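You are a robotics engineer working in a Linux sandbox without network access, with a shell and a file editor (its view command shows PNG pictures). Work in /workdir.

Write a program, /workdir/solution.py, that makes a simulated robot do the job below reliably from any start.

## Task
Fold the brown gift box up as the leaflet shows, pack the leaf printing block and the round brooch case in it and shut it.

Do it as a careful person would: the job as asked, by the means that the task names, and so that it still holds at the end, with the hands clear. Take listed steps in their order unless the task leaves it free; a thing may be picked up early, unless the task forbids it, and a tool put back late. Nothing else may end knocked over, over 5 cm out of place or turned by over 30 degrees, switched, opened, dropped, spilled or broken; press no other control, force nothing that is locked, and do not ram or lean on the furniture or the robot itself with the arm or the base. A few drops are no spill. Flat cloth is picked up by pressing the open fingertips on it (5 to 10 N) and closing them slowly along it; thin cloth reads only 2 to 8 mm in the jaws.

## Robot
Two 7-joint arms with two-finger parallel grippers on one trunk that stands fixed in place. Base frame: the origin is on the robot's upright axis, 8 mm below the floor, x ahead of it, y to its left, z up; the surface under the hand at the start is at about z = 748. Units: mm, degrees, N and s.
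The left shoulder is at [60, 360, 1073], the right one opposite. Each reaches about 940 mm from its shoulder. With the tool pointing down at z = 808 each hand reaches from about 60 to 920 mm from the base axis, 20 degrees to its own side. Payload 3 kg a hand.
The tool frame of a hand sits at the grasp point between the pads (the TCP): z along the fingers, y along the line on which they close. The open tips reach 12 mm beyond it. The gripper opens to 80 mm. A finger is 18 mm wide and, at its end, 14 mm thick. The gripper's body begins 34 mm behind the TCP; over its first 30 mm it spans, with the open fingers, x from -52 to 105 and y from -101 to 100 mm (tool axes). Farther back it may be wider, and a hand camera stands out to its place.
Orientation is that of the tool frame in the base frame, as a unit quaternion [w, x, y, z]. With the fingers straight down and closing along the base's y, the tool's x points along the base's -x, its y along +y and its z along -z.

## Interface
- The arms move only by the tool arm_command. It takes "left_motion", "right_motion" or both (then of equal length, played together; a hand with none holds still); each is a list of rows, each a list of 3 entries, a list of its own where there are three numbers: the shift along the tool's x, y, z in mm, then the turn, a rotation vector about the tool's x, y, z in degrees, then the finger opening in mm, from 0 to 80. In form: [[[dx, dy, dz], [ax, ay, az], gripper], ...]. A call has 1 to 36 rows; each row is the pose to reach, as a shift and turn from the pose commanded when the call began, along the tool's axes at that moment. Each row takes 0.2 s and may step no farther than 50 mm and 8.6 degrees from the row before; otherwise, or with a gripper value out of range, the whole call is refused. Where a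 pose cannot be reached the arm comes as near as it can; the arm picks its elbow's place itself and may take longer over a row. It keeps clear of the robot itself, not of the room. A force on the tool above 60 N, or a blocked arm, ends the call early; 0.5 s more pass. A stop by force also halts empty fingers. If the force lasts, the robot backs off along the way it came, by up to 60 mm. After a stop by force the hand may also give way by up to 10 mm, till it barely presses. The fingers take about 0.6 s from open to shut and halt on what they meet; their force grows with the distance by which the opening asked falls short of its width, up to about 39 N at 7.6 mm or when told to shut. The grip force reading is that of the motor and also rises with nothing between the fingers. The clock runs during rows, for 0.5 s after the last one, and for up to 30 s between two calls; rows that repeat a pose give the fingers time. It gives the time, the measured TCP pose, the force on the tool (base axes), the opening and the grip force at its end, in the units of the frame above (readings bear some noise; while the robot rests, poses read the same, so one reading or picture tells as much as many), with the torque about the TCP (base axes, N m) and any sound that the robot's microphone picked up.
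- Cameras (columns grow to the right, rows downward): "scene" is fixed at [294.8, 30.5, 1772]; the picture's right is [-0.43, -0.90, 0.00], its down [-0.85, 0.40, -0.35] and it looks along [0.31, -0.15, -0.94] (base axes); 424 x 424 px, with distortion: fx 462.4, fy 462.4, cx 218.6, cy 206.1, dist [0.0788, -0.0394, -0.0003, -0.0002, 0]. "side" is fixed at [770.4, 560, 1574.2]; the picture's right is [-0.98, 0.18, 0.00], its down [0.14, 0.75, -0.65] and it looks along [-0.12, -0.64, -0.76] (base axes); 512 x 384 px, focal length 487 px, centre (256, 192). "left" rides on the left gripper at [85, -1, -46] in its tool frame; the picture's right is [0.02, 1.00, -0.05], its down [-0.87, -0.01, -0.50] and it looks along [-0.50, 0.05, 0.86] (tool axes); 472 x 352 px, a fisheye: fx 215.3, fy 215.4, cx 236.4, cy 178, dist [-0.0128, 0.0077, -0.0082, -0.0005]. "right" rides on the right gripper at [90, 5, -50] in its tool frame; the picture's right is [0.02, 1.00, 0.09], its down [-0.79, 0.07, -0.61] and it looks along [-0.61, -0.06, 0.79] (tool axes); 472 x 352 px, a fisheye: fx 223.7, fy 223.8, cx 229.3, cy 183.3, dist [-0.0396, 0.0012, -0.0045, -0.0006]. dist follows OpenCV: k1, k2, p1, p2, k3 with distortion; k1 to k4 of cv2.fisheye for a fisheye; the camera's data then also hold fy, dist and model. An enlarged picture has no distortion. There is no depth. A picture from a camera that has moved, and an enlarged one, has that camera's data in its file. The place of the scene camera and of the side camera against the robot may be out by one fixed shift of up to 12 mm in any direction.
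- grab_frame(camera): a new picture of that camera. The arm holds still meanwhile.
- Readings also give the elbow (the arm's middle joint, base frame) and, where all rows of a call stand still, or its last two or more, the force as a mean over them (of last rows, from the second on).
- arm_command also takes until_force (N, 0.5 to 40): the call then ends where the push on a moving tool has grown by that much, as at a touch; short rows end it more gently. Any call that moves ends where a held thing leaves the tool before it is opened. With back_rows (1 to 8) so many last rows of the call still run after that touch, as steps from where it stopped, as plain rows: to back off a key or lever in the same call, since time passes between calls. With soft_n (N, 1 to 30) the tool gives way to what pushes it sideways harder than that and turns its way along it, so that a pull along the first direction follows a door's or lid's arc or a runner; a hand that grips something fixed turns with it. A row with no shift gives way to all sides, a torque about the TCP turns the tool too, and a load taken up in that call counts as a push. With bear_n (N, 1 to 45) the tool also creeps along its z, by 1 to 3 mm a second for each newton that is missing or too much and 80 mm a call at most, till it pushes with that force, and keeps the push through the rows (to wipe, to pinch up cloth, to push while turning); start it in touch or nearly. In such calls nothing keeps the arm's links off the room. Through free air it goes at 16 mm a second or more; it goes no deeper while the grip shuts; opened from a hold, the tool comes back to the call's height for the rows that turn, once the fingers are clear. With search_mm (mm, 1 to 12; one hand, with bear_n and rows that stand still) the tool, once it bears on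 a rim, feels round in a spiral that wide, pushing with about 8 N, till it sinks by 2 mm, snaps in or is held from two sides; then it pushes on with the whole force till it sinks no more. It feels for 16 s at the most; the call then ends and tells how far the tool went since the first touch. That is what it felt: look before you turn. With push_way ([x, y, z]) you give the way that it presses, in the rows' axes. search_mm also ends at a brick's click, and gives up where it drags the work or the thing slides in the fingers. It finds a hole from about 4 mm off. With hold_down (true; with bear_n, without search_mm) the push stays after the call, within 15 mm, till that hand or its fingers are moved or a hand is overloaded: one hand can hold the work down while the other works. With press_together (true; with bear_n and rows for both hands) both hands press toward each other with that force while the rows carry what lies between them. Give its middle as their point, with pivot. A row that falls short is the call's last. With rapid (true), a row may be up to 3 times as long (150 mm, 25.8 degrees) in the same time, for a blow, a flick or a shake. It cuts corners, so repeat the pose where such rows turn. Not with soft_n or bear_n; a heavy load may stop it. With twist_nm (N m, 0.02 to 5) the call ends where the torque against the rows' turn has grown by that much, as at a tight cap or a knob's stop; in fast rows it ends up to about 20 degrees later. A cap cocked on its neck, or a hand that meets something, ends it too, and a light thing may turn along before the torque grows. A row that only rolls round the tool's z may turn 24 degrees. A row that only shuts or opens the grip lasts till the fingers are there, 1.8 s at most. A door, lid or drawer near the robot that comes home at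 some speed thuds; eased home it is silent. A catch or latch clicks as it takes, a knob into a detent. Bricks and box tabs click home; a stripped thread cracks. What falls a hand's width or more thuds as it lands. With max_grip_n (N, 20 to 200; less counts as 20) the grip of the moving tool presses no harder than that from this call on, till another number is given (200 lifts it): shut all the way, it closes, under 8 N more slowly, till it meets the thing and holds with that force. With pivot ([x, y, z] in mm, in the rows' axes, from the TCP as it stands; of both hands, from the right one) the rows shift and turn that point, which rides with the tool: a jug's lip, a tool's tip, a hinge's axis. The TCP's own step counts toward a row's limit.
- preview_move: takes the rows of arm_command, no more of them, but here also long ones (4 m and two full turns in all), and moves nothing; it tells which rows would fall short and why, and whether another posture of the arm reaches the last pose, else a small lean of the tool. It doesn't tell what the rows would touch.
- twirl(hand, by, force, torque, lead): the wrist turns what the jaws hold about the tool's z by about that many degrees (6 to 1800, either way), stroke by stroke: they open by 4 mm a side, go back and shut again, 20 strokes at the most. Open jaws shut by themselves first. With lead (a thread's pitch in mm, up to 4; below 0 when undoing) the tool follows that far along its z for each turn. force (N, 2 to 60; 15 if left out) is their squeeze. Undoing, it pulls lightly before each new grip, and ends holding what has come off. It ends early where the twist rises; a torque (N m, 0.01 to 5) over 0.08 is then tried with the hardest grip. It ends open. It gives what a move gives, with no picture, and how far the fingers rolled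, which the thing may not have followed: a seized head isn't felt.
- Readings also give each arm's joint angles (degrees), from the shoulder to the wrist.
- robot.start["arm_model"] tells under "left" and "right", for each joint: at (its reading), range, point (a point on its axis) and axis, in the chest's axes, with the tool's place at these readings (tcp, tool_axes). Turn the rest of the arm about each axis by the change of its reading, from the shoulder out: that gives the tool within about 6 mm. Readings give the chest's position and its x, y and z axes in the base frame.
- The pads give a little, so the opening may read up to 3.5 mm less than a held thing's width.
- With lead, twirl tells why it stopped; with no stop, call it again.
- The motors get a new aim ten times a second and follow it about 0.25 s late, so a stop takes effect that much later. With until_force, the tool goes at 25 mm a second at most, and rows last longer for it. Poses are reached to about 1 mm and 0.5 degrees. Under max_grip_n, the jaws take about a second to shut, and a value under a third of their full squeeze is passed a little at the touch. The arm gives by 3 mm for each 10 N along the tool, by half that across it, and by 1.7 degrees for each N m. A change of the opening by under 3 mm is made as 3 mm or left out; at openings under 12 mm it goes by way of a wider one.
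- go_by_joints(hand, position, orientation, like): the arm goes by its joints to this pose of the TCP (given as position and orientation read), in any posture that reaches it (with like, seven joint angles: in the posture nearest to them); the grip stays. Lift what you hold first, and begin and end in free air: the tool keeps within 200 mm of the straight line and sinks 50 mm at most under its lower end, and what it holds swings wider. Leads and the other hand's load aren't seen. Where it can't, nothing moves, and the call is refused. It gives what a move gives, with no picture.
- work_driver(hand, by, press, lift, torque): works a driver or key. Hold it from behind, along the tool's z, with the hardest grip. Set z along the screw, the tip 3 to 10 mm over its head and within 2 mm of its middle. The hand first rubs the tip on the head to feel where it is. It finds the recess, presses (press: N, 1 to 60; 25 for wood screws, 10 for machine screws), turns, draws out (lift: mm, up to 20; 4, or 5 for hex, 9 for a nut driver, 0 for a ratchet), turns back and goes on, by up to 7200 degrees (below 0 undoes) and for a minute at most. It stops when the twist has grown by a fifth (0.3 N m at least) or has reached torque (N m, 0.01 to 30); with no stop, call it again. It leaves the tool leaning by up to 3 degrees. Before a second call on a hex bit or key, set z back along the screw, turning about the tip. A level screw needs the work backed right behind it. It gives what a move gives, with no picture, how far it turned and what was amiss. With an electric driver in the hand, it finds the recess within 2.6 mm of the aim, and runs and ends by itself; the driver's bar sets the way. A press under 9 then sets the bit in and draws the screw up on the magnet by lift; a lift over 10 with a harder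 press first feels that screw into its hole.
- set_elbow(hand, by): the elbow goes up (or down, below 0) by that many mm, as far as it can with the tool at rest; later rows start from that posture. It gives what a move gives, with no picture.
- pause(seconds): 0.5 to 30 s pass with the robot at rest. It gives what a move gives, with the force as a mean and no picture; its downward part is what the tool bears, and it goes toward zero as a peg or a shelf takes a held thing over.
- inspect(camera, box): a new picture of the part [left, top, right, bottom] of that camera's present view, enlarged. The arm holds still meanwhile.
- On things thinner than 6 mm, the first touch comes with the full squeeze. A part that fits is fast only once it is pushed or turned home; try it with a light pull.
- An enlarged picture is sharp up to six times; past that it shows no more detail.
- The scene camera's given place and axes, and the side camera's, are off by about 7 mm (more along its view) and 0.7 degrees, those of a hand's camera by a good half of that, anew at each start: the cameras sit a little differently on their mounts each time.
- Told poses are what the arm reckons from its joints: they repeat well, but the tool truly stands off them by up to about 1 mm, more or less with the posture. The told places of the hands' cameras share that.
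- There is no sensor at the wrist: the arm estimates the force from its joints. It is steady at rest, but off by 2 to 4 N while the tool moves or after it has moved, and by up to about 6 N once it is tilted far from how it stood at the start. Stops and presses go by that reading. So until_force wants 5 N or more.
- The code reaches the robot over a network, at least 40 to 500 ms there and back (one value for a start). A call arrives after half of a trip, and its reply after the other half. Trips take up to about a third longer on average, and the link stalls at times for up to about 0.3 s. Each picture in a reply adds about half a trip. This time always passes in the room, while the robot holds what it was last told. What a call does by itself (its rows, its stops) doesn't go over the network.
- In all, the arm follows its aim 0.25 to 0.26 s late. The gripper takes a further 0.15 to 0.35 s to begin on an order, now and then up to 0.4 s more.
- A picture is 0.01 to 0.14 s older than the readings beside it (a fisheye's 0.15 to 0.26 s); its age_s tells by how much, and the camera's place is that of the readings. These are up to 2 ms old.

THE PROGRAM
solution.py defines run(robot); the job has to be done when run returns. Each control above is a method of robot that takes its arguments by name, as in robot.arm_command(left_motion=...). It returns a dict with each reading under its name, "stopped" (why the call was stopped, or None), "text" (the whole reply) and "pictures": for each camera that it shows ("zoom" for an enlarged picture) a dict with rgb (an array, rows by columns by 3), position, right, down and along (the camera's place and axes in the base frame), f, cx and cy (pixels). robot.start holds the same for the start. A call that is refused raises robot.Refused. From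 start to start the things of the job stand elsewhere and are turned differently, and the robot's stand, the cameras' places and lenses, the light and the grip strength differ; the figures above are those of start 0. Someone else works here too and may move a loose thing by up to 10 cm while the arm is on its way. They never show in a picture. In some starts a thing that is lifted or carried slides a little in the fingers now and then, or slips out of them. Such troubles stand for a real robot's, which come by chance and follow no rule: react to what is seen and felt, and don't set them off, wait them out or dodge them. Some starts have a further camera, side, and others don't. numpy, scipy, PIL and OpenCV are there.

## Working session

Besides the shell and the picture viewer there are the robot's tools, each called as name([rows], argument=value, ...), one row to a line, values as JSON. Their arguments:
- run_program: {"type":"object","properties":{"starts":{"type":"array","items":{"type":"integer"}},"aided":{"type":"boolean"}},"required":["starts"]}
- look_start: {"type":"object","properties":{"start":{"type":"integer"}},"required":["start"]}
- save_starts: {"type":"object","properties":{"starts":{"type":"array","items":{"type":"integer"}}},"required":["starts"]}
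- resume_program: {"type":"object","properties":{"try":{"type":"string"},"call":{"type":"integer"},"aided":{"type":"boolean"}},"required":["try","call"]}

Start 0 reads:
time_s: 0.0
left_position: [553.7, 320.2, 1052.0]
left_orientation: [0.0, 0.0, 1.0, 0.0]
left_wrist_force: [0.0, 0.0, 0.0]
left_wrist_torque: [0.0, 0.0, 0.0]
left_width: 80.0
left_finger_force: 0.0
left_joint angles: [0.9, -7.7, 3.6, 130.4, 0.6, 57.2, 4.2]
left_elbow: [98.8, 354.1, 1397.0]
right_position: [623.1, -314.4, 994.7]
right_orientation: [0.0, -0.001, 1.0, 0.0]
right_wrist_force: [0.0, 0.0, 0.0]
right_wrist_torque: [0.0, 0.0, 0.0]
right_width: 80.0
right_finger_force: 0.1
right_joint angles: [4.5, 7.7, 0.1, 120.6, 0.0, 51.7, 4.6]
right_elbow: [184.1, -350.1, 1375.0]
chest position: [-0.2, -0.1, 1073.1]
chest axes: [[1.0, 0.0003, 0.0], [-0.0003, 1.0, 0.0], [0.0, 0.0, 1.0]]
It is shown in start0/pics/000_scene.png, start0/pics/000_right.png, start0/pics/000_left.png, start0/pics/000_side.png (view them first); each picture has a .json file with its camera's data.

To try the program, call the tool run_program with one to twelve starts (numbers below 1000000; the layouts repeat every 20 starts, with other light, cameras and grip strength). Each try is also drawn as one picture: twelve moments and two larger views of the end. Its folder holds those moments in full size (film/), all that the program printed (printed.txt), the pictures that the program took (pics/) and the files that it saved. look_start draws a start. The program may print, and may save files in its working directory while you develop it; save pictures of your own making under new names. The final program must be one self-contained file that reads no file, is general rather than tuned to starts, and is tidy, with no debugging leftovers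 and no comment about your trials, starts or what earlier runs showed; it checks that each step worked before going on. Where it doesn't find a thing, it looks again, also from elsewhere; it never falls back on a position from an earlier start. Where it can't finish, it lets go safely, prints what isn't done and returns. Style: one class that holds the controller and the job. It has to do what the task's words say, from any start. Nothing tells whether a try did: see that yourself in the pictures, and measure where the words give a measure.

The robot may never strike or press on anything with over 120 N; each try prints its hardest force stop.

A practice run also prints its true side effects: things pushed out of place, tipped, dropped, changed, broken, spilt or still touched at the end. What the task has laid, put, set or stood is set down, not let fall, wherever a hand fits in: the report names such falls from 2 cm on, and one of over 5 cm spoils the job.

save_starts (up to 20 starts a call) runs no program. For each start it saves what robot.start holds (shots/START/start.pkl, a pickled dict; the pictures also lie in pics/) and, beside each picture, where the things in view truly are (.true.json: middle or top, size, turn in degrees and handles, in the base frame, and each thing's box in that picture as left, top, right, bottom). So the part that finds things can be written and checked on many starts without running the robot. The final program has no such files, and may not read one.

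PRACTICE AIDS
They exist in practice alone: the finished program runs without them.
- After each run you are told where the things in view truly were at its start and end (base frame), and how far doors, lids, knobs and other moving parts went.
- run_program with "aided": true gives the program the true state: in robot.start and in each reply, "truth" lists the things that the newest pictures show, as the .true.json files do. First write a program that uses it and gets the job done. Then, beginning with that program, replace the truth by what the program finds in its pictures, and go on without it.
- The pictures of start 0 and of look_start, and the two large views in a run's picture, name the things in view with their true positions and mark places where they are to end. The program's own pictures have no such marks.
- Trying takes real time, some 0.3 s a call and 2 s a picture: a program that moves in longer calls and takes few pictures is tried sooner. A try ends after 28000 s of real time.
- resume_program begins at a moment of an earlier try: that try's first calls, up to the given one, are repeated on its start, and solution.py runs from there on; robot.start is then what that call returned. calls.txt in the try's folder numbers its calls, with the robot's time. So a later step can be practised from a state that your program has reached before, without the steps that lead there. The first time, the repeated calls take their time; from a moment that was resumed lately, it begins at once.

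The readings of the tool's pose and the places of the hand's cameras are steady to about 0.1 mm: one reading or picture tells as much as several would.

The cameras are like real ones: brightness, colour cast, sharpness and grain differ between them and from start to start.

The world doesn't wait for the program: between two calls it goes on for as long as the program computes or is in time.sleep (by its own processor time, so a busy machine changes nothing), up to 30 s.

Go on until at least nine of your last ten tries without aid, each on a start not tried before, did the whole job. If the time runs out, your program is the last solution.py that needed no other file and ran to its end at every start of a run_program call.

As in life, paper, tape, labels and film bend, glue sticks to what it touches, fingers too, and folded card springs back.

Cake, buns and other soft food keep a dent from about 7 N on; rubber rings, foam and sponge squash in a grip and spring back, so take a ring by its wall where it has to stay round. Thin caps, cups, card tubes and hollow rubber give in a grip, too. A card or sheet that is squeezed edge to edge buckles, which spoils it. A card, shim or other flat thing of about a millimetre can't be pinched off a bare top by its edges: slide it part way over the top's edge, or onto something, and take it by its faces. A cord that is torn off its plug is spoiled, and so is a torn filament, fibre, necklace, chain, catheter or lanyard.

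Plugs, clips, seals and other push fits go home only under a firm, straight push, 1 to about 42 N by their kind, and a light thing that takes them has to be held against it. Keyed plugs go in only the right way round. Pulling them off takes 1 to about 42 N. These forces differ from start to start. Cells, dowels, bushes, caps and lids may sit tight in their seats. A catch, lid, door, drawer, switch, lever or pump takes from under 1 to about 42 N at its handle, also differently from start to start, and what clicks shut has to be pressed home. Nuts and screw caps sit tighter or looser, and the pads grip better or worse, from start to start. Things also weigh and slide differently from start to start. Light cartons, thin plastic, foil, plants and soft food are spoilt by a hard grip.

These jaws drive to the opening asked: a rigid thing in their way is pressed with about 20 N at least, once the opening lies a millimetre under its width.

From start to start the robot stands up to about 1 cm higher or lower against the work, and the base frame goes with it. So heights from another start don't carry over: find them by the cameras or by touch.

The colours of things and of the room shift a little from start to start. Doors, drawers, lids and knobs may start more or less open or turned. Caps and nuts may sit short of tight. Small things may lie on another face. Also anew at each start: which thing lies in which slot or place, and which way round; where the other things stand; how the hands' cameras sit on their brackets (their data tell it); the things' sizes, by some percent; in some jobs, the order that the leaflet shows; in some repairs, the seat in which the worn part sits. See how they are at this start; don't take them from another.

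```bash
cd /workdir; ls -laR . | head -50; for f in start0/pics/*.json; do echo $f; cat $f; echo; done; nproc; free -g
```

```text
.:
total 16
drwxr-xr-x  4 agent agent 4096 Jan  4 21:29 .
drwxr-xr-x 22 root  root  4096 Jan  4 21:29 ..
drwxr-xr-x  2 agent agent 4096 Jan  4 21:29 pics
drwxr-xr-x  3 agent agent 4096 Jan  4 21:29 start0

./pics:
total 8
drwxr-xr-x 2 agent agent 4096 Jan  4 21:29 .
drwxr-xr-x 4 agent agent 4096 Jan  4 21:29 ..

./start0:
total 12
drwxr-xr-x 3 agent agent 4096 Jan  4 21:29 .
drwxr-xr-x 4 agent agent 4096 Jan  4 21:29 ..
drwxr-xr-x 2 agent agent 4096 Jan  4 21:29 pics

./start0/pics:
total 1124
drwxr-xr-x 2 agent agent   4096 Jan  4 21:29 .
drwxr-xr-x 3 agent agent   4096 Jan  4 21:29 ..
-rw-r--r-- 1 agent agent    273 Jan  1  1970 000_left.json
-rw-r--r-- 1 agent agent 267401 Jan  1  1970 000_left.png
-rw-r--r-- 1 agent agent    275 Jan  1  1970 000_right.json
-rw-r--r-- 1 agent agent 220359 Jan  1  1970 000_right.png
-rw-r--r-- 1 agent agent    276 Jan  1  1970 000_scene.json
-rw-r--r-- 1 agent agent 301163 Jan  1  1970 000_scene.png
-rw-r--r-- 1 agent agent    195 Jan  1  1970 000_side.json
-rw-r--r-- 1 agent agent 330290 Jan  1  1970 000_side.png
start0/pics/000_left.json
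{"position": [470.1, 317.0, 1097.3], "right": [-0.0164, 0.9987, 0.0484], "down": [0.8666, -0.01, 0.4989], "along": [0.4988, 0.0501, -0.8653], "f": 215.3, "cx": 236.4, "cy": 178.0, "fy": 215.4, "dist": [-0.0128, 0.0077, -0.0082, -0.0005], "model": "fisheye", "age_s": 0.213}
start0/pics/000_right.json
{"position": [532.3, -309.5, 1044.6], "right": [-0.0254, 0.9957, -0.0895], "down": [0.79, 0.0749, 0.6087], "along": [0.6127, -0.0553, -0.7884], "f": 223.7, "cx": 229.3, "cy": 183.3, "fy": 223.8, "dist": [-0.0396, 0.0012, -0.0045, -0.0006], "model": "fisheye", "age_s": 0.191}
start0/pics/000_scene.json
{"position": [294.8, 30.5, 1772.0], "right": [-0.4278, -0.9039, 0.0], "down": [-0.8479, 0.4013, -0.3464], "along": [0.3131, -0.1482, -0.9381], "f": 462.4, "cx": 218.6, "cy": 206.1, "fy": 462.4, "dist": [0.0788, -0.0394, -0.0003, -0.0002, 0], "model": "radial", "age_s": 0.109}
start0/pics/000_side.json
{"position": [770.4, 560.0, 1574.2], "right": [-0.983, 0.1838, 0.0], "down": [0.1394, 0.7458, -0.6514], "along": [-0.1197, -0.6404, -0.7587], "f": 486.9, "cx": 256.0, "cy": 192.0, "age_s": 0.102}
2
               total        used        free      shared  buff/cache   available
Mem:               3           0           3           0           0           3
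Swap:              0           0           0
```

View /workdir/start0/pics/000_scene.png

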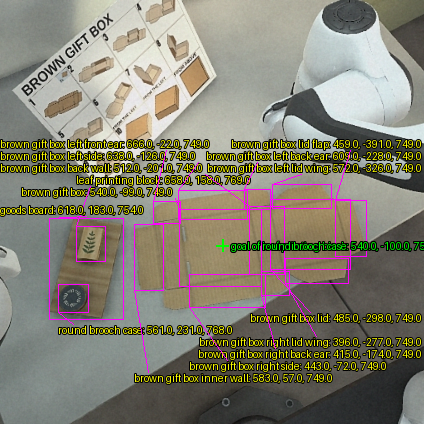

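View /workdir/start0/pics/000_right.png

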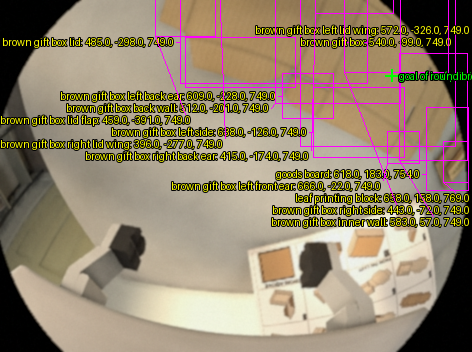

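View /workdir/start0/pics/000_left.png

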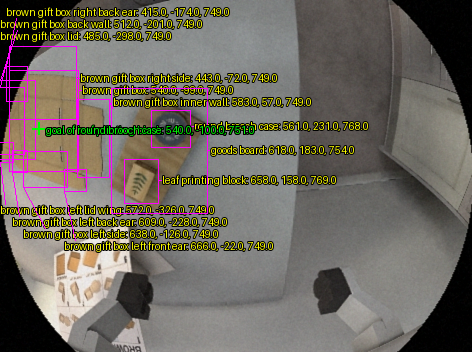

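View /workdir/start0/pics/000_side.png

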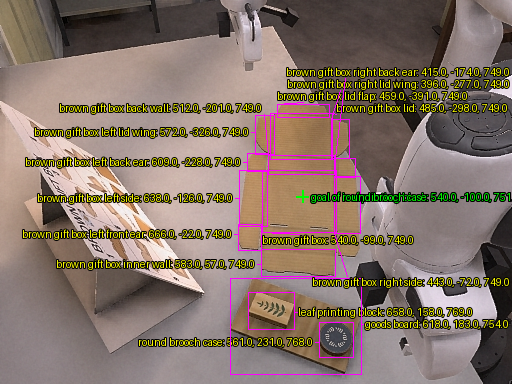

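save_starts(starts=[0,1,2,3,4,5,6,7,8,9])

```text
shots/0: start.pkl, pics/000_scene.true.json, pics/000_right.true.json, pics/000_left.true.json, pics/000_side.true.json
shots/1: start.pkl, pics/000_scene.true.json, pics/000_right.true.json, pics/000_left.true.json, pics/000_side.true.json
shots/2: start.pkl, pics/000_scene.true.json, pics/000_right.true.json, pics/000_left.true.json, pics/000_side.true.json
shots/3: start.pkl, pics/000_scene.true.json, pics/000_right.true.json, pics/000_left.true.json, pics/000_side.true.json
shots/4: start.pkl, pics/000_scene.true.json, pics/000_right.true.json, pics/000_left.true.json, pics/000_side.true.json
shots/5: start.pkl, pics/000_scene.true.json, pics/000_right.true.json, pics/000_left.true.json, pics/000_side.true.json
shots/6: start.pkl, pics/000_scene.true.json, pics/000_right.true.json, pics/000_left.true.json, pics/000_side.true.json
shots/7: start.pkl, pics/000_scene.true.json, pics/000_right.true.json, pics/000_left.true.json, pics/000_side.true.json
shots/8: start.pkl, pics/000_scene.true.json, pics/000_right.true.json, pics/000_left.true.json, pics/000_side.true.json
shots/9: start.pkl, pics/000_scene.true.json, pics/000_right.true.json, pics/000_left.true.json, pics/000_side.true.json
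```

```bash
cd /workdir; ls -la shots/0 shots/0/pics; cat shots/0/pics/000_scene.true.json; echo; python3 -c "
import pickle
d=pickle.load(open('shots/0/start.pkl','rb'))
for k,v in d.items():
    if k=='pictures':
        for c,p in v.items(): print(c,{a:(b if a!='rgb' else b.shape) for a,b in p.items()})
    else: print(k,v)
"; python3 -c "import cv2,scipy,numpy,sys;print(cv2.__version__,scipy.__version__,numpy.__version__,sys.version)"; pip list 2>/dev/null
```

```text
shots/0:
total 2096
drwxr-xr-x  3 agent agent    4096 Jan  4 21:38 .
drwxr-xr-x 12 agent agent    4096 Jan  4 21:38 ..
drwxr-xr-x  2 agent agent    4096 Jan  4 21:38 pics
-rw-r--r--  1 agent agent 2131374 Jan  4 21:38 start.pkl

shots/0/pics:
total 1076
drwxr-xr-x 2 agent agent   4096 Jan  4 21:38 .
drwxr-xr-x 3 agent agent   4096 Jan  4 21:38 ..
-rw-r--r-- 1 agent agent    273 Jan  1  1970 000_left.json
-rw-r--r-- 1 agent agent 255778 Jan  1  1970 000_left.png
-rw-r--r-- 1 agent agent   3411 Jan  1  1970 000_left.true.json
-rw-r--r-- 1 agent agent    275 Jan  1  1970 000_right.json
-rw-r--r-- 1 agent agent 193389 Jan  1  1970 000_right.png
-rw-r--r-- 1 agent agent   3460 Jan  1  1970 000_right.true.json
-rw-r--r-- 1 agent agent    276 Jan  1  1970 000_scene.json
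-rw-r--r-- 1 agent agent 290458 Jan  1  1970 000_scene.png
-rw-r--r-- 1 agent agent   3494 Jan  1  1970 000_scene.true.json
-rw-r--r-- 1 agent agent    195 Jan  1  1970 000_side.json
-rw-r--r-- 1 agent agent 311859 Jan  1  1970 000_side.png
-rw-r--r-- 1 agent agent   3498 Jan  1  1970 000_side.true.json
{"time_s": 0.0, "things": [{"name": "brown gift box", "centre": [540.0, -99.0, 749.0], "size": [153.0, 163.0, 3.0], "yaw": 165.0, "tilt": 0, "foot_top_z": [748.0, 751.0], "box": [179, 209, 261, 286]}, {"name": "leaf printing block", "centre": [658.0, 158.0, 769.0], "size": [72.0, 44.0, 18.0], "yaw": -32.0, "tilt": 0, "foot_top_z": [760.0, 778.0], "box": [76, 226, 105, 261]}, {"name": "brown gift box inside", "top": [540.0, -100.0, 751.0], "size": [126.0, 126.0], "yaw": 165.0}, {"name": "round brooch case", "centre": [561.0, 231.0, 768.0], "size": [58.0, 58.0, 16.0], "yaw": 146.0, "tilt": 0, "foot_top_z": [760.0, 776.0], "box": [58, 284, 88, 312]}, {"name": "brown gift box left lid wing", "centre": [572.0, -326.0, 749.0], "handles": [[582.0, -340.0, 749.0]], "moves": "turns", "axis": [-0.27, -0.96, 0.0], "pivot": [554.0, -318.0, 749.0], "now": 0.0, "shut_open": [90.0, 0.0], "box": [272, 184, 331, 208]}, {"name": "brown gift box left back ear", "centre": [609.0, -228.0, 749.0], "handles": [[594.0, -245.0, 749.0]], "moves": "turns", "axis": [-0.96, 0.27, 0.0], "pivot": [617.0, -201.0, 749.0], "now": 0.0, "shut_open": [90.0, 0.0], "box": [244, 189, 270, 209]}, {"name": "brown gift box lid", "centre": [485.0, -298.0, 749.0], "moves": "turns", "axis": [-0.96, 0.27, 0.0], "pivot": [505.0, -225.0, 749.0], "now": 0.0, "shut_open": [90.0, 0.0], "box": [270, 199, 350, 269]}, {"name": "brown gift box back wall", "centre": [512.0, -201.0, 749.0], "moves": "turns", "axis": [-0.96, 0.27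, 0.0], "pivot": [518.0, -177.0, 749.0], "now": -0.0, "shut_open": [90.0, 0.0], "box": [249, 206, 284, 274]}, {"name": "brown gift box lid flap", "centre": [459.0, -391.0, 749.0], "handles": [[456.0, -404.0, 749.0]], "moves": "turns", "axis": [-0.96, 0.27, 0.0], "pivot": [464.0, -372.0, 749.0], "now": 0.0, "shut_open": [90.0, 0.0], "box": [335, 200, 366, 256]}, {"name": "brown gift box left side", "centre": [638.0, -126.0, 749.0], "moves": "turns", "axis": [-0.27, -0.96, 0.0], "pivot": [614.0, -119.0, 749.0], "now": -0.0, "shut_open": [90.0, 0.0], "box": [178, 190, 247, 219]}, {"name": "goods board", "centre": [618.0, 183.0, 754.0], "size": [111.0, 210.0, 12.0], "yaw": -122.0, "tilt": 0, "foot_top_z": [748.0, 760.0], "box": [49, 218, 123, 319]}, {"name": "brown gift box right lid wing", "centre": [396.0, -277.0, 749.0], "handles": [[380.0, -284.0, 749.0]], "moves": "turns", "axis": [0.27, 0.96, 0.0], "pivot": [415.0, -279.0, 749.0], "now": 0.0, "shut_open": [90.0, 0.0], "box": [285, 258, 348, 283]}, {"name": "brown gift box right back ear", "centre": [415.0, -174.0, 749.0], "handles": [[413.0, -195.0, 749.0]], "moves": "turns", "axis": [-0.96, 0.27, 0.0], "pivot": [421.0, -147.0, 749.0], "now": 0.0, "shut_open": [90.0, 0.0], "box": [261, 271, 289, 295]}, {"name": "brown gift box left front ear", "centre": [666.0, -22.0, 749.0], "handles": [[663.0, 2.0, 749.0]], "moves": "turns", "axis": [0.96, -0.27, 0.0], "pivot": [659.0, -50.0, 749.0], "now": -0.0, "shut_open": [90.0, 0.0], "box": [153, 201, 180, 223]}, {"name": "brown gift box right side", "centre": [443.0, -72.0, 749.0], "moves": "turns", "axis": [0.27, 0.96, 0.0], "pivot": [466.0, -78.0, 749.0], "now": -0.0, "shut_open": [90.0, 0.0], "box": [189, 274, 265, 307]}, {"name": "brown gift box inner wall", "centre": [583.0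, 57.0, 749.0], "handles": [[587.0, 73.0, 749.0]], "moves": "turns", "axis": [0.96, -0.27, 0.0], "pivot": [577.0, 34.0, 749.0], "now": 0.0, "shut_open": [90.0, 0.0], "box": [134, 224, 163, 290]}]}
stopped None
text time_s: 0.0
left_position: [553.7, 320.2, 1052.0]
left_orientation: [0.0, 0.0, 1.0, 0.0]
left_wrist_force: [0.0, 0.0, 0.0]
left_wrist_torque: [0.0, 0.0, 0.0]
left_width: 80.0
left_finger_force: 0.0
left_joint angles: [0.9, -7.7, 3.6, 130.4, 0.6, 57.2, 4.2]
left_elbow: [98.8, 354.1, 1397.0]
right_position: [623.1, -314.4, 994.7]
right_orientation: [0.0, -0.001, 1.0, 0.0]
right_wrist_force: [0.0, 0.0, 0.0]
right_wrist_torque: [0.0, 0.0, 0.0]
right_width: 80.0
right_finger_force: 0.1
right_joint angles: [4.5, 7.7, 0.1, 120.6, 0.0, 51.7, 4.6]
right_elbow: [184.1, -350.1, 1375.0]
chest position: [-0.2, -0.1, 1073.1]
chest axes: [[1.0, 0.0003, 0.0], [-0.0003, 1.0, 0.0], [0.0, 0.0, 1.0]]
time_s 0.0
left_position [553.7, 320.2, 1052.0]
left_orientation [0.0, 0.0, 1.0, 0.0]
left_wrist_force [0.0, 0.0, 0.0]
left_wrist_torque [0.0, 0.0, 0.0]
left_width 80.0
left_finger_force 0.0
left_joint angles [0.9, -7.7, 3.6, 130.4, 0.6, 57.2, 4.2]
left_elbow [98.8, 354.1, 1397.0]
right_position [623.1, -314.4, 994.7]
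right_orientation [0.0, -0.001, 1.0, 0.0]
right_wrist_force [0.0, 0.0, 0.0]
right_wrist_torque [0.0, 0.0, 0.0]
right_width 80.0
right_finger_force 0.1
right_joint angles [4.5, 7.7, 0.1, 120.6, 0.0, 51.7, 4.6]
right_elbow [184.1, -350.1, 1375.0]
chest position [-0.2, -0.1, 1073.1]
chest axes [[1.0, 0.0003, 0.0], [-0.0003, 1.0, 0.0], [0.0, 0.0, 1.0]]
scene {'position': array([ 294.8,   30.5, 1772. ]), 'right': array([-0.4278, -0.9039,  0.    ]), 'down': array([-0.8479,  0.4013, -0.3464]), 'along': array([ 0.3131, -0.1482, -0.9381]), 'f': 462.4, 'cx': 218.6, 'cy': 206.1, 'fy': 462.4, 'dist': array([ 0.0788, -0.0394, -0.0003, -0.0002,  0.    ]), 'model': 'radial', 'age_s': 0.109, 'rgb': (424, 424, 3)}
right {'position': array([ 532.3, -309.5, 1044.6]), 'right': array([-0.0254,  0.9957, -0.0895]), 'down': array([0.79  , 0.0749, 0.6087]), 'along': array([ 0.6127, -0.0553, -0.7884]), 'f': 223.7, 'cx': 229.3, 'cy': 183.3, 'fy': 223.8, 'dist': array([-0.0396,  0.0012, -0.0045, -0.0006]), 'model': 'fisheye', 'age_s': 0.191, 'rgb': (352, 472, 3)}
left {'position': array([ 470.1,  317. , 1097.3]), 'right': array([-0.0164,  0.9987,  0.0484]), 'down': array([ 0.8666, -0.01  ,  0.4989]), 'along': array([ 0.4988,  0.0501, -0.8653]), 'f': 215.3, 'cx': 236.4, 'cy': 178.0, 'fy': 215.4, 'dist': array([-0.0128,  0.0077, -0.0082, -0.0005]), 'model': 'fisheye', 'age_s': 0.213, 'rgb': (352, 472, 3)}
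side {'position': array([ 770.4,  560. , 1574.2]), 'right': array([-0.983 ,  0.1838,  0.    ]), 'down': array([ 0.1394,  0.7458, -0.6514]), 'along': array([-0.1197, -0.6404, -0.7587]), 'f': 486.9, 'cx': 256.0, 'cy': 192.0, 'age_s': 0.102, 'rgb': (384, 512, 3)}
arm_model {'left': {'at': [0.94, -7.67, 3.59, 130.38, 0.58, 57.25, 4.18], 'range': [[-164.0, 164.0], [-99.0, 99.0], [-164.0, 164.0], [6.0, 174.0], [-164.0, 164.0], [-33.0, 179.0], [-209.0, 119.0]], 'point': [[60.0, 360.0, 0.0], [60.0, 360.0, 0.0], [17.8, 360.7, 313.2], [99.3, 354.2, 324.2], [465.9, 326.5, 186.0], [465.9, 326.5, 186.0], [553.8, 320.1, 79.0]], 'axis': [[0.0, 0.0, -1.0], [0.0164, 0.9999, 0.0], [0.1335, -0.0022, -0.9911], [0.0784, 0.9969, 0.0084], [-0.839, 0.0615, 0.5406], [0.073, 0.9973, -0.0002], [-0.0005, 0.0002, 1.0]], 'slides': [False, False, False, False, False, False, False], 'tcp': [553.8, 320.0, -21.0], 'tool_axes': [[-1.0, 0.0001, -0.0005], [0.0001, 1.0, -0.0002], [0.0005, -0.0002, -1.0]]}, 'right': {'at': [4.49, 7.71, 0.13, 120.61, 0.01, 51.66, 4.57], 'range': [[-164.0, 164.0], [-99.0, 99.0], [-164.0, 164.0], [6.0, 174.0], [-164.0, 164.0], [-33.0, 179.0], [-209.0, 119.0]], 'point': [[60.0, -360.0, 0.0], [60.0, -360.0, 0.0], [102.3, -356.7, 313.1], [183.8, -350.1, 302.1], [535.0, -321.7, 128.7], [535.0, -321.7, 128.7], [622.8, -314.6, 21.7]], 'axis': [[0.0, 0.0, 1.0], [-0.0783, 0.9969, 0.0], [0.1337, 0.0105, 0.991], [-0.0804, 0.9968, 0.0003], [0.782, 0.0633, -0.6201], [-0.0803, 0.9968, 0.0004], [0.0003, 0.0005, -1.0]], 'slides': [False, False, False, False, False, False, False], 'tcp': [622.8, -314.5, -78.3], 'tool_axes': [[-1.0, -0.0007, -0.0003], [-0.0007, 1.0, 0.0005], [0.0003, 0.0005, -1.0]]}}
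4.12.0 1.16.1 2.3.5 3.13.15 (main, Aug  5 2026, 12:25:43) [GCC 15.3.0]
```

save_starts(starts=[10,11,12,13,14,15,16,17,18,19])

```text
shots/10: start.pkl, pics/000_scene.true.json, pics/000_right.true.json, pics/000_left.true.json, pics/000_side.true.json
shots/11: start.pkl, pics/000_scene.true.json, pics/000_right.true.json, pics/000_left.true.json, pics/000_side.true.json
shots/12: start.pkl, pics/000_scene.true.json, pics/000_right.true.json, pics/000_left.true.json, pics/000_side.true.json
shots/13: start.pkl, pics/000_scene.true.json, pics/000_right.true.json, pics/000_left.true.json, pics/000_side.true.json
shots/14: start.pkl, pics/000_scene.true.json, pics/000_right.true.json, pics/000_left.true.json, pics/000_side.true.json
shots/15: start.pkl, pics/000_scene.true.json, pics/000_right.true.json, pics/000_left.true.json, pics/000_side.true.json
shots/16: start.pkl, pics/000_scene.true.json, pics/000_right.true.json, pics/000_left.true.json, pics/000_side.true.json
shots/17: start.pkl, pics/000_scene.true.json, pics/000_right.true.json, pics/000_left.true.json, pics/000_side.true.json
shots/18: start.pkl, pics/000_scene.true.json, pics/000_right.true.json, pics/000_left.true.json, pics/000_side.true.json
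shots/19: start.pkl, pics/000_scene.true.json, pics/000_right.true.json, pics/000_left.true.json, pics/000_side.true.json
```

```bash
cd /workdir; mkdir -p v; python3 -c "
import pickle,json,numpy as np,cv2,os
ims=[]
for s in range(20):
    d=pickle.load(open(f'shots/{s}/start.pkl','rb'))
    im=d['pictures']['scene']['rgb']
    print(s,im.shape,list(d['pictures']), d['pictures']['scene']['position'], d['pictures']['scene']['f'],d['left_position'],d['right_position'])
    t=json.load(open(f'shots/{s}/pics/000_scene.true.json'))
    for th in t['things']:
        if 'size' in th: print('   ',th['name'],th.get('centre',th.get('top')),th['size'],th['yaw'])
    ims.append(cv2.resize(im,(424,424)))
rows=[np.hstack(ims[i*4:i*4+4]) for i in range(5)]
cv2.imwrite('v/all_a.png',np.vstack(rows[:3])[:,:,::-1])
cv2.imwrite('v/all_b.png',np.vstack(rows[3:])[:,:,::-1])
"
```

```text
0 (424, 424, 3) ['scene', 'right', 'left', 'side'] [ 294.8   30.5 1772. ] 462.4 [553.7, 320.2, 1052.0] [623.1, -314.4, 994.7]
    brown gift box [540.0, -99.0, 749.0] [153.0, 163.0, 3.0] 165.0
    leaf printing block [658.0, 158.0, 769.0] [72.0, 44.0, 18.0] -32.0
    brown gift box inside [540.0, -100.0, 751.0] [126.0, 126.0] 165.0
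    round brooch case [561.0, 231.0, 768.0] [58.0, 58.0, 16.0] 146.0
    goods board [618.0, 183.0, 754.0] [111.0, 210.0, 12.0] -122.0
1 (424, 424, 3) ['scene', 'right', 'left', 'side'] [ 421.3   66.7 1769.8] 313.5 [634.7, 273.2, 1052.5] [576.3, -320.0, 1001.0]
    brown gift box [411.0, -136.0, 740.0] [153.0, 163.0, 3.0] -167.0
    leaf printing block [510.0, 138.0, 760.0] [81.0, 49.0, 17.0] -120.0
    brown gift box inside [411.0, -137.0, 741.0] [126.0, 126.0] -167.0
    round brooch case [453.0, 234.0, 759.0] [58.0, 58.0, 16.0] -54.0
    gift box leaflet [806.0, -202.0, 871.0] [420.0, 193.0, 265.0] -67.0
    goods board [495.0, 176.0, 745.0] [124.0, 217.0, 13.0] -155.0
2 (424, 424, 3) ['scene', 'right', 'left', 'side'] [ 675.2   40.1 1706.4] 458.4 [415.4, 305.6, 1000.9] [555.0, -128.3, 1034.1]
    brown gift box [464.0, -36.0, 741.0] [153.0, 163.0, 3.0] -168.0
    leaf printing block [513.0, 226.0, 760.0] [74.0, 44.0, 16.0] 87.0
    brown gift box inside [464.0, -37.0, 743.0] [126.0, 126.0] -168.0
    round brooch case [414.0, 262.0, 761.0] [53.0, 53.0, 17.0] 90.0
    goods board [455.0, 244.0, 746.0] [120.0, 197.0, 12.0] -98.0
    gift box leaflet [762.0, -48.0, 872.0] [420.0, 193.0, 265.0] -79.0
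3 (424, 424, 3) ['scene', 'right', 'left', 'side'] [ 137.6   -9.5 1676.8] 490.1 [570.2, 162.2, 1005.0] [486.1, -284.0, 984.8]
    brown gift box [390.0, -199.0, 732.0] [153.0, 163.0, 3.0] -176.0
    leaf printing block [575.0, 52.0, 752.0] [73.0, 44.0, 17.0] 155.0
    brown gift box inside [390.0, -201.0, 734.0] [126.0, 126.0] -176.0
    round brooch case [536.0, 140.0, 752.0] [54.0, 54.0, 16.0] 42.0
    goods board [582.0, 100.0, 737.0] [129.0, 207.0, 13.0] -154.0
4 (424, 424, 3) ['scene', 'right', 'left', 'side'] [ 146.2   85.1 1763.4] 451.9 [590.0, 208.5, 1060.8] [526.9, -245.1, 1056.4]
    brown gift box [436.0, -230.0, 736.0] [153.0, 163.0, 3.0] -172.0
    leaf printing block [464.0, 168.0, 755.0] [82.0, 50.0, 16.0] -127.0
    brown gift box inside [436.0, -232.0, 737.0] [126.0, 126.0] -172.0
    round brooch case [418.0, 233.0, 755.0] [51.0, 51.0, 17.0] 130.0
    gift box leaflet [773.0, -202.0, 867.0] [420.0, 193.0, 265.0] -98.0
    goods board [431.0, 209.0, 741.0] [122.0, 197.0, 12.0] -151.0
5 (424, 424, 3) ['scene', 'right', 'left', 'side'] [ 279.4  -82.6 1762.4] 408.3 [491.0, 257.5, 1066.1] [634.7, -188.7, 1056.7]
    brown gift box [494.0, -148.0, 742.0] [153.0, 163.0, 3.0] 124.0
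    leaf printing block [610.0, 148.0, 760.0] [77.0, 46.0, 16.0] 98.0
    brown gift box inside [493.0, -149.0, 744.0] [126.0, 126.0] 124.0
    round brooch case [571.0, 251.0, 761.0] [58.0, 58.0, 17.0] 47.0
    gift box leaflet [814.0, -162.0, 873.0] [420.0, 193.0, 265.0] -90.0
    goods board [599.0, 183.0, 746.0] [113.0, 206.0, 11.0] -148.0
6 (424, 424, 3) ['scene', 'right', 'left', 'side'] [ 713.7 -256.7 2147.7] 513.0 [595.5, 234.0, 1055.2] [578.2, -323.5, 1050.3]
    brown gift box [711.0, -271.0, 732.0] [153.0, 163.0, 3.0] 140.0
    leaf printing block [716.0, 124.0, 750.0] [75.0, 45.0, 16.0] 177.0
    brown gift box inside [710.0, -272.0, 733.0] [126.0, 126.0] 140.0
    round brooch case [665.0, 235.0, 751.0] [53.0, 53.0, 18.0] -112.0
    goods board [694.0, 171.0, 736.0] [111.0, 213.0, 12.0] -145.0
7 (424, 424, 3) ['scene', 'right', 'left', 'side'] [  56.7  117.5 2061.6] 572.2 [575.1, 330.0, 1050.3] [641.7, -255.1, 989.0]
    brown gift box [420.0, -101.0, 745.0] [153.0, 163.0, 3.0] -144.0
    leaf printing block [483.0, 124.0, 765.0] [73.0, 44.0, 18.0] -161.0
    brown gift box inside [421.0, -103.0, 747.0] [126.0, 126.0] -144.0
    round brooch case [558.0, 225.0, 764.0] [53.0, 53.0, 16.0] 123.0
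    gift box leaflet [850.0, -107.0, 876.0] [420.0, 193.0, 265.0] -78.0
    goods board [528.0, 159.0, 750.0] [120.0, 212.0, 13.0] 139.0
8 (424, 424, 3) ['scene', 'right', 'left', 'side'] [  51.2    7.1 1800.8] 407.9 [606.8, 261.2, 1064.3] [499.2, -199.6, 1079.7]
    brown gift box [405.0, -181.0, 740.0] [153.0, 163.0, 3.0] -169.0
    leaf printing block [391.0, 210.0, 759.0] [76.0, 46.0, 18.0] -49.0
    brown gift box inside [405.0, -182.0, 741.0] [126.0, 126.0] -169.0
    round brooch case [373.0, 318.0, 758.0] [52.0, 52.0, 16.0] 110.0
    gift box leaflet [709.0, -18.0, 871.0] [420.0, 193.0, 265.0] -93.0
    goods board [383.0, 273.0, 744.0] [122.0, 212.0, 12.0] -178.0
9 (424, 424, 3) ['scene', 'right', 'left', 'side'] [ 746.7  166.4 1699.7] 432.0 [451.0, 301.2, 980.7] [514.2, -37.7, 1080.1]
    brown gift box [523.0, -12.0, 748.0] [153.0, 163.0, 3.0] -166.0
    leaf printing block [556.0, 278.0, 766.0] [72.0, 44.0, 17.0] 173.0
    brown gift box inside [523.0, -13.0, 749.0] [126.0, 126.0] -166.0
    round brooch case [474.0, 274.0, 766.0] [54.0, 54.0, 16.0] 157.0
    goods board [533.0, 282.0, 752.0] [119.0, 187.0, 11.0] -101.0
10 (424, 424, 3) ['scene', 'right', 'left', 'side'] [ 512.  -214.2 1749.4] 412.4 [644.7, 152.3, 972.7] [559.0, -238.0, 1027.9]
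    brown gift box [642.0, -195.0, 736.0] [153.0, 163.0, 3.0] -175.0
    leaf printing block [568.0, 182.0, 755.0] [75.0, 45.0, 18.0] -94.0
    brown gift box inside [642.0, -196.0, 737.0] [126.0, 126.0] -175.0
    round brooch case [700.0, 154.0, 755.0] [56.0, 56.0, 18.0] 1.0
    goods board [635.0, 168.0, 740.0] [114.0, 216.0, 12.0] 84.0
11 (424, 424, 3) ['scene', 'right', 'left', 'side'] [ 289.4   -5.9 1824.3] 385.4 [595.9, 124.5, 985.0] [569.8, -386.8, 1064.2]
    brown gift box [377.0, -214.0, 747.0] [153.0, 163.0, 3.0] -176.0
    leaf printing block [413.0, 115.0, 766.0] [82.0, 49.0, 17.0] 89.0
    brown gift box inside [377.0, -216.0, 748.0] [126.0, 126.0] -176.0
    round brooch case [336.0, 96.0, 765.0] [51.0, 51.0, 16.0] 123.0
    goods board [388.0, 121.0, 751.0] [128.0, 211.0, 12.0] -88.0
    gift box leaflet [820.0, -159.0, 878.0] [420.0, 193.0, 265.0] -110.0
12 (424, 424, 3) ['scene', 'right', 'left', 'side'] [ 447.2 -359.7 1754.4] 368.4 [518.8, 177.6, 994.3] [484.4, -233.0, 975.5]
    brown gift box [622.0, -227.0, 742.0] [153.0, 163.0, 3.0] 132.0
    leaf printing block [647.0, 211.0, 761.0] [74.0, 44.0, 17.0] 176.0
    brown gift box inside [620.0, -228.0, 744.0] [126.0, 126.0] 132.0
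    round brooch case [579.0, 151.0, 761.0] [56.0, 56.0, 17.0] -97.0
    goods board [615.0, 186.0, 746.0] [119.0, 204.0, 12.0] -71.0
13 (424, 424, 3) ['scene', 'right', 'left', 'side'] [ 626.9 -264.1 1791.6] 421.8 [530.3, -1.0, 1020.8] [419.9, -339.2, 1065.4]
    brown gift box [371.0, -324.0, 733.0] [153.0, 163.0, 3.0] -179.0
    leaf printing block [357.0, 49.0, 752.0] [74.0, 45.0, 18.0] 138.0
    brown gift box inside [371.0, -326.0, 734.0] [126.0, 126.0] -179.0
    round brooch case [401.0, 109.0, 752.0] [52.0, 52.0, 17.0] 23.0
    goods board [370.0, 67.0, 737.0] [123.0, 216.0, 12.0] 163.0
    gift box leaflet [713.0, -255.0, 864.0] [420.0, 193.0, 265.0] -110.0
14 (424, 424, 3) ['scene', 'right', 'left', 'side'] [ 640.9 -174.9 1772.8] 417.8 [512.4, 199.0, 976.5] [559.7, -261.7, 1022.4]
    brown gift box [566.0, -186.0, 743.0] [153.0, 163.0, 3.0] 164.0
    leaf printing block [584.0, 203.0, 762.0] [75.0, 45.0, 17.0] 162.0
    brown gift box inside [566.0, -188.0, 745.0] [126.0, 126.0] 164.0
    round brooch case [574.0, 75.0, 761.0] [52.0, 52.0, 16.0] -16.0
    goods board [599.0, 144.0, 748.0] [121.0, 195.0, 12.0] -6.0
15 (424, 424, 3) ['scene', 'right', 'left', 'side'] [ 578.5  102.8 1772.9] 408.7 [477.8, 320.9, 994.7] [637.3, -161.9, 1079.1]
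    brown gift box [494.0, 13.0, 746.0] [153.0, 163.0, 3.0] -134.0
    leaf printing block [563.0, 298.0, 766.0] [80.0, 48.0, 18.0] 80.0
    brown gift box inside [495.0, 12.0, 748.0] [126.0, 126.0] -134.0
    round brooch case [595.0, 192.0, 765.0] [55.0, 55.0, 17.0] -64.0
    goods board [572.0, 255.0, 751.0] [113.0, 190.0, 12.0] 30.0
16 (424, 424, 3) ['scene', 'right', 'left', 'side'] [ 133.1  228.5 2039.1] 572.2 [660.5, 130.4, 1044.0] [484.4, -265.1, 1041.0]
    brown gift box [397.0, -202.0, 751.0] [153.0, 163.0, 3.0] 162.0
    leaf printing block [442.0, 141.0, 770.0] [81.0, 49.0, 17.0] 85.0
    brown gift box inside [396.0, -203.0, 752.0] [126.0, 126.0] 162.0
    round brooch case [353.0, 83.0, 770.0] [54.0, 54.0, 17.0] 94.0
    gift box leaflet [710.0, -253.0, 882.0] [420.0, 193.0, 265.0] -89.0
17 (424, 424, 3) ['scene', 'right', 'left', 'side'] [ 731.3   18.5 1755.4] 427.8 [564.2, 313.3, 1036.9] [501.3, -193.2, 1009.8]
    brown gift box [448.0, -99.0, 750.0] [153.0, 163.0, 3.0] -145.0
    leaf printing block [433.0, 239.0, 770.0] [81.0, 49.0, 18.0] 104.0
    brown gift box inside [449.0, -101.0, 751.0] [126.0, 126.0] -145.0
    round brooch case [467.0, 132.0, 769.0] [56.0, 56.0, 17.0] 147.0
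    goods board [435.0, 192.0, 755.0] [118.0, 197.0, 13.0] 21.0
18 (424, 424, 3) ['scene', 'right', 'left', 'side'] [ 702.   -20.5 1790.6] 417.3 [597.0, 336.6, 1042.9] [625.1, -234.2, 1049.6]
    brown gift box [593.0, -156.0, 733.0] [153.0, 163.0, 3.0] -178.0
    leaf printing block [713.0, 195.0, 751.0] [79.0, 47.0, 16.0] 73.0
    brown gift box inside [593.0, -157.0, 734.0] [126.0, 126.0] -178.0
    round brooch case [773.0, 166.0, 752.0] [53.0, 53.0, 18.0] -158.0
    goods board [736.0, 200.0, 737.0] [111.0, 197.0, 12.0] 79.0
19 (424, 424, 3) ['scene', 'right', 'left', 'side'] [ 322.3   70.9 1758. ] 427.7 [591.6, 353.6, 985.8] [545.6, -237.6, 1062.0]
    brown gift box [553.0, -100.0, 751.0] [153.0, 163.0, 3.0] 162.0
    leaf printing block [479.0, 214.0, 769.0] [74.0, 45.0, 16.0] 172.0
    brown gift box inside [553.0, -102.0, 753.0] [126.0, 126.0] 162.0
    round brooch case [574.0, 249.0, 769.0] [58.0, 58.0, 17.0] 168.0
    goods board [519.0, 246.0, 755.0] [121.0, 197.0, 11.0] 114.0
```

View /workdir/v/all_a.png

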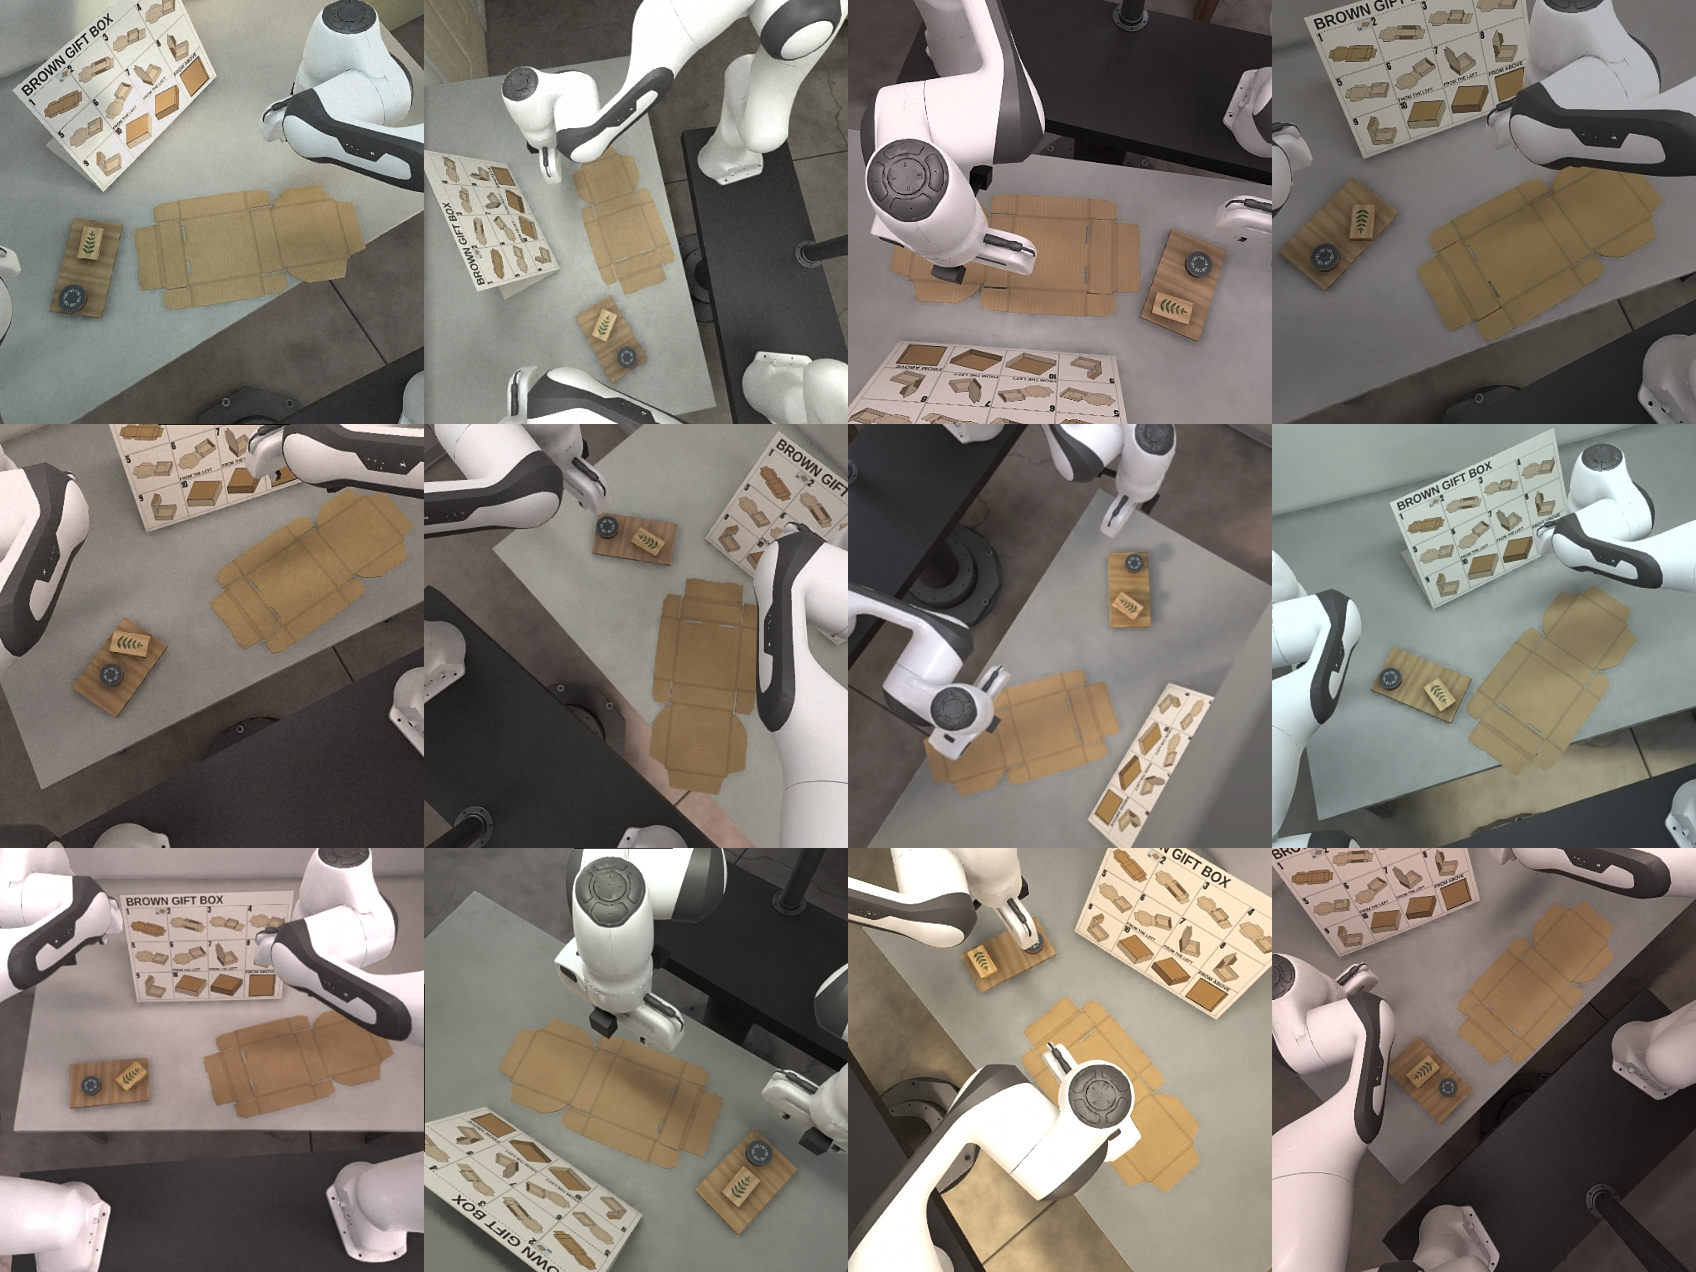

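View /workdir/v/all_b.png

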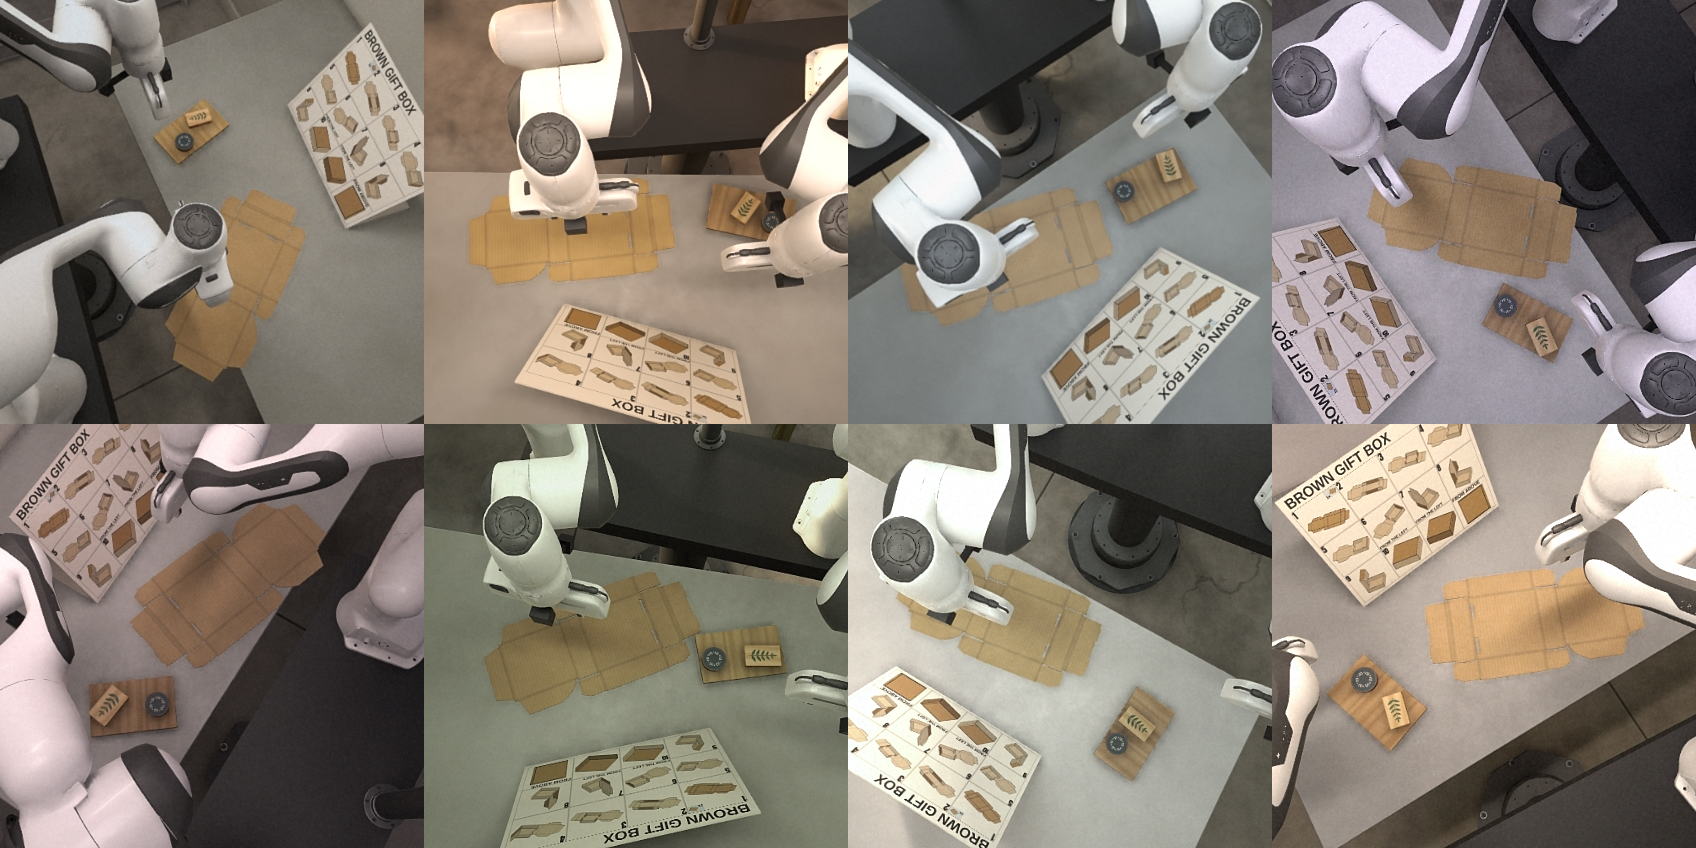

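```bash
cd /workdir; cat > solution.py <<'EOF'
import numpy as np, cv2, json
def run(robot):
    print(json.dumps(robot.start.get('truth')))
    def z(cam, box, name):
        r = robot.inspect(camera=cam, box=box)
        p = r['pictures']['zoom']
        print(name, p['rgb'].shape, {k:v for k,v in p.items() if k!='rgb'}, r['time_s'] if 'time_s' in r else None)
        cv2.imwrite(name+'.png', p['rgb'][:,:,::-1])
    z('scene',[115,35,300,160],'leaf')
    for i in range(3):
        for j in range(2):
            z('scene',[122+j*75,58+i*30,122+j*75+85,58+i*30+40],f'leaf{i}{j}')
    z('scene',[195,150,400,280],'blank')
    z('scene',[195,170,300,275],'blank1')
    z('scene',[280,150,400,270],'blank2')
EOF
```

```text
(no output)
```

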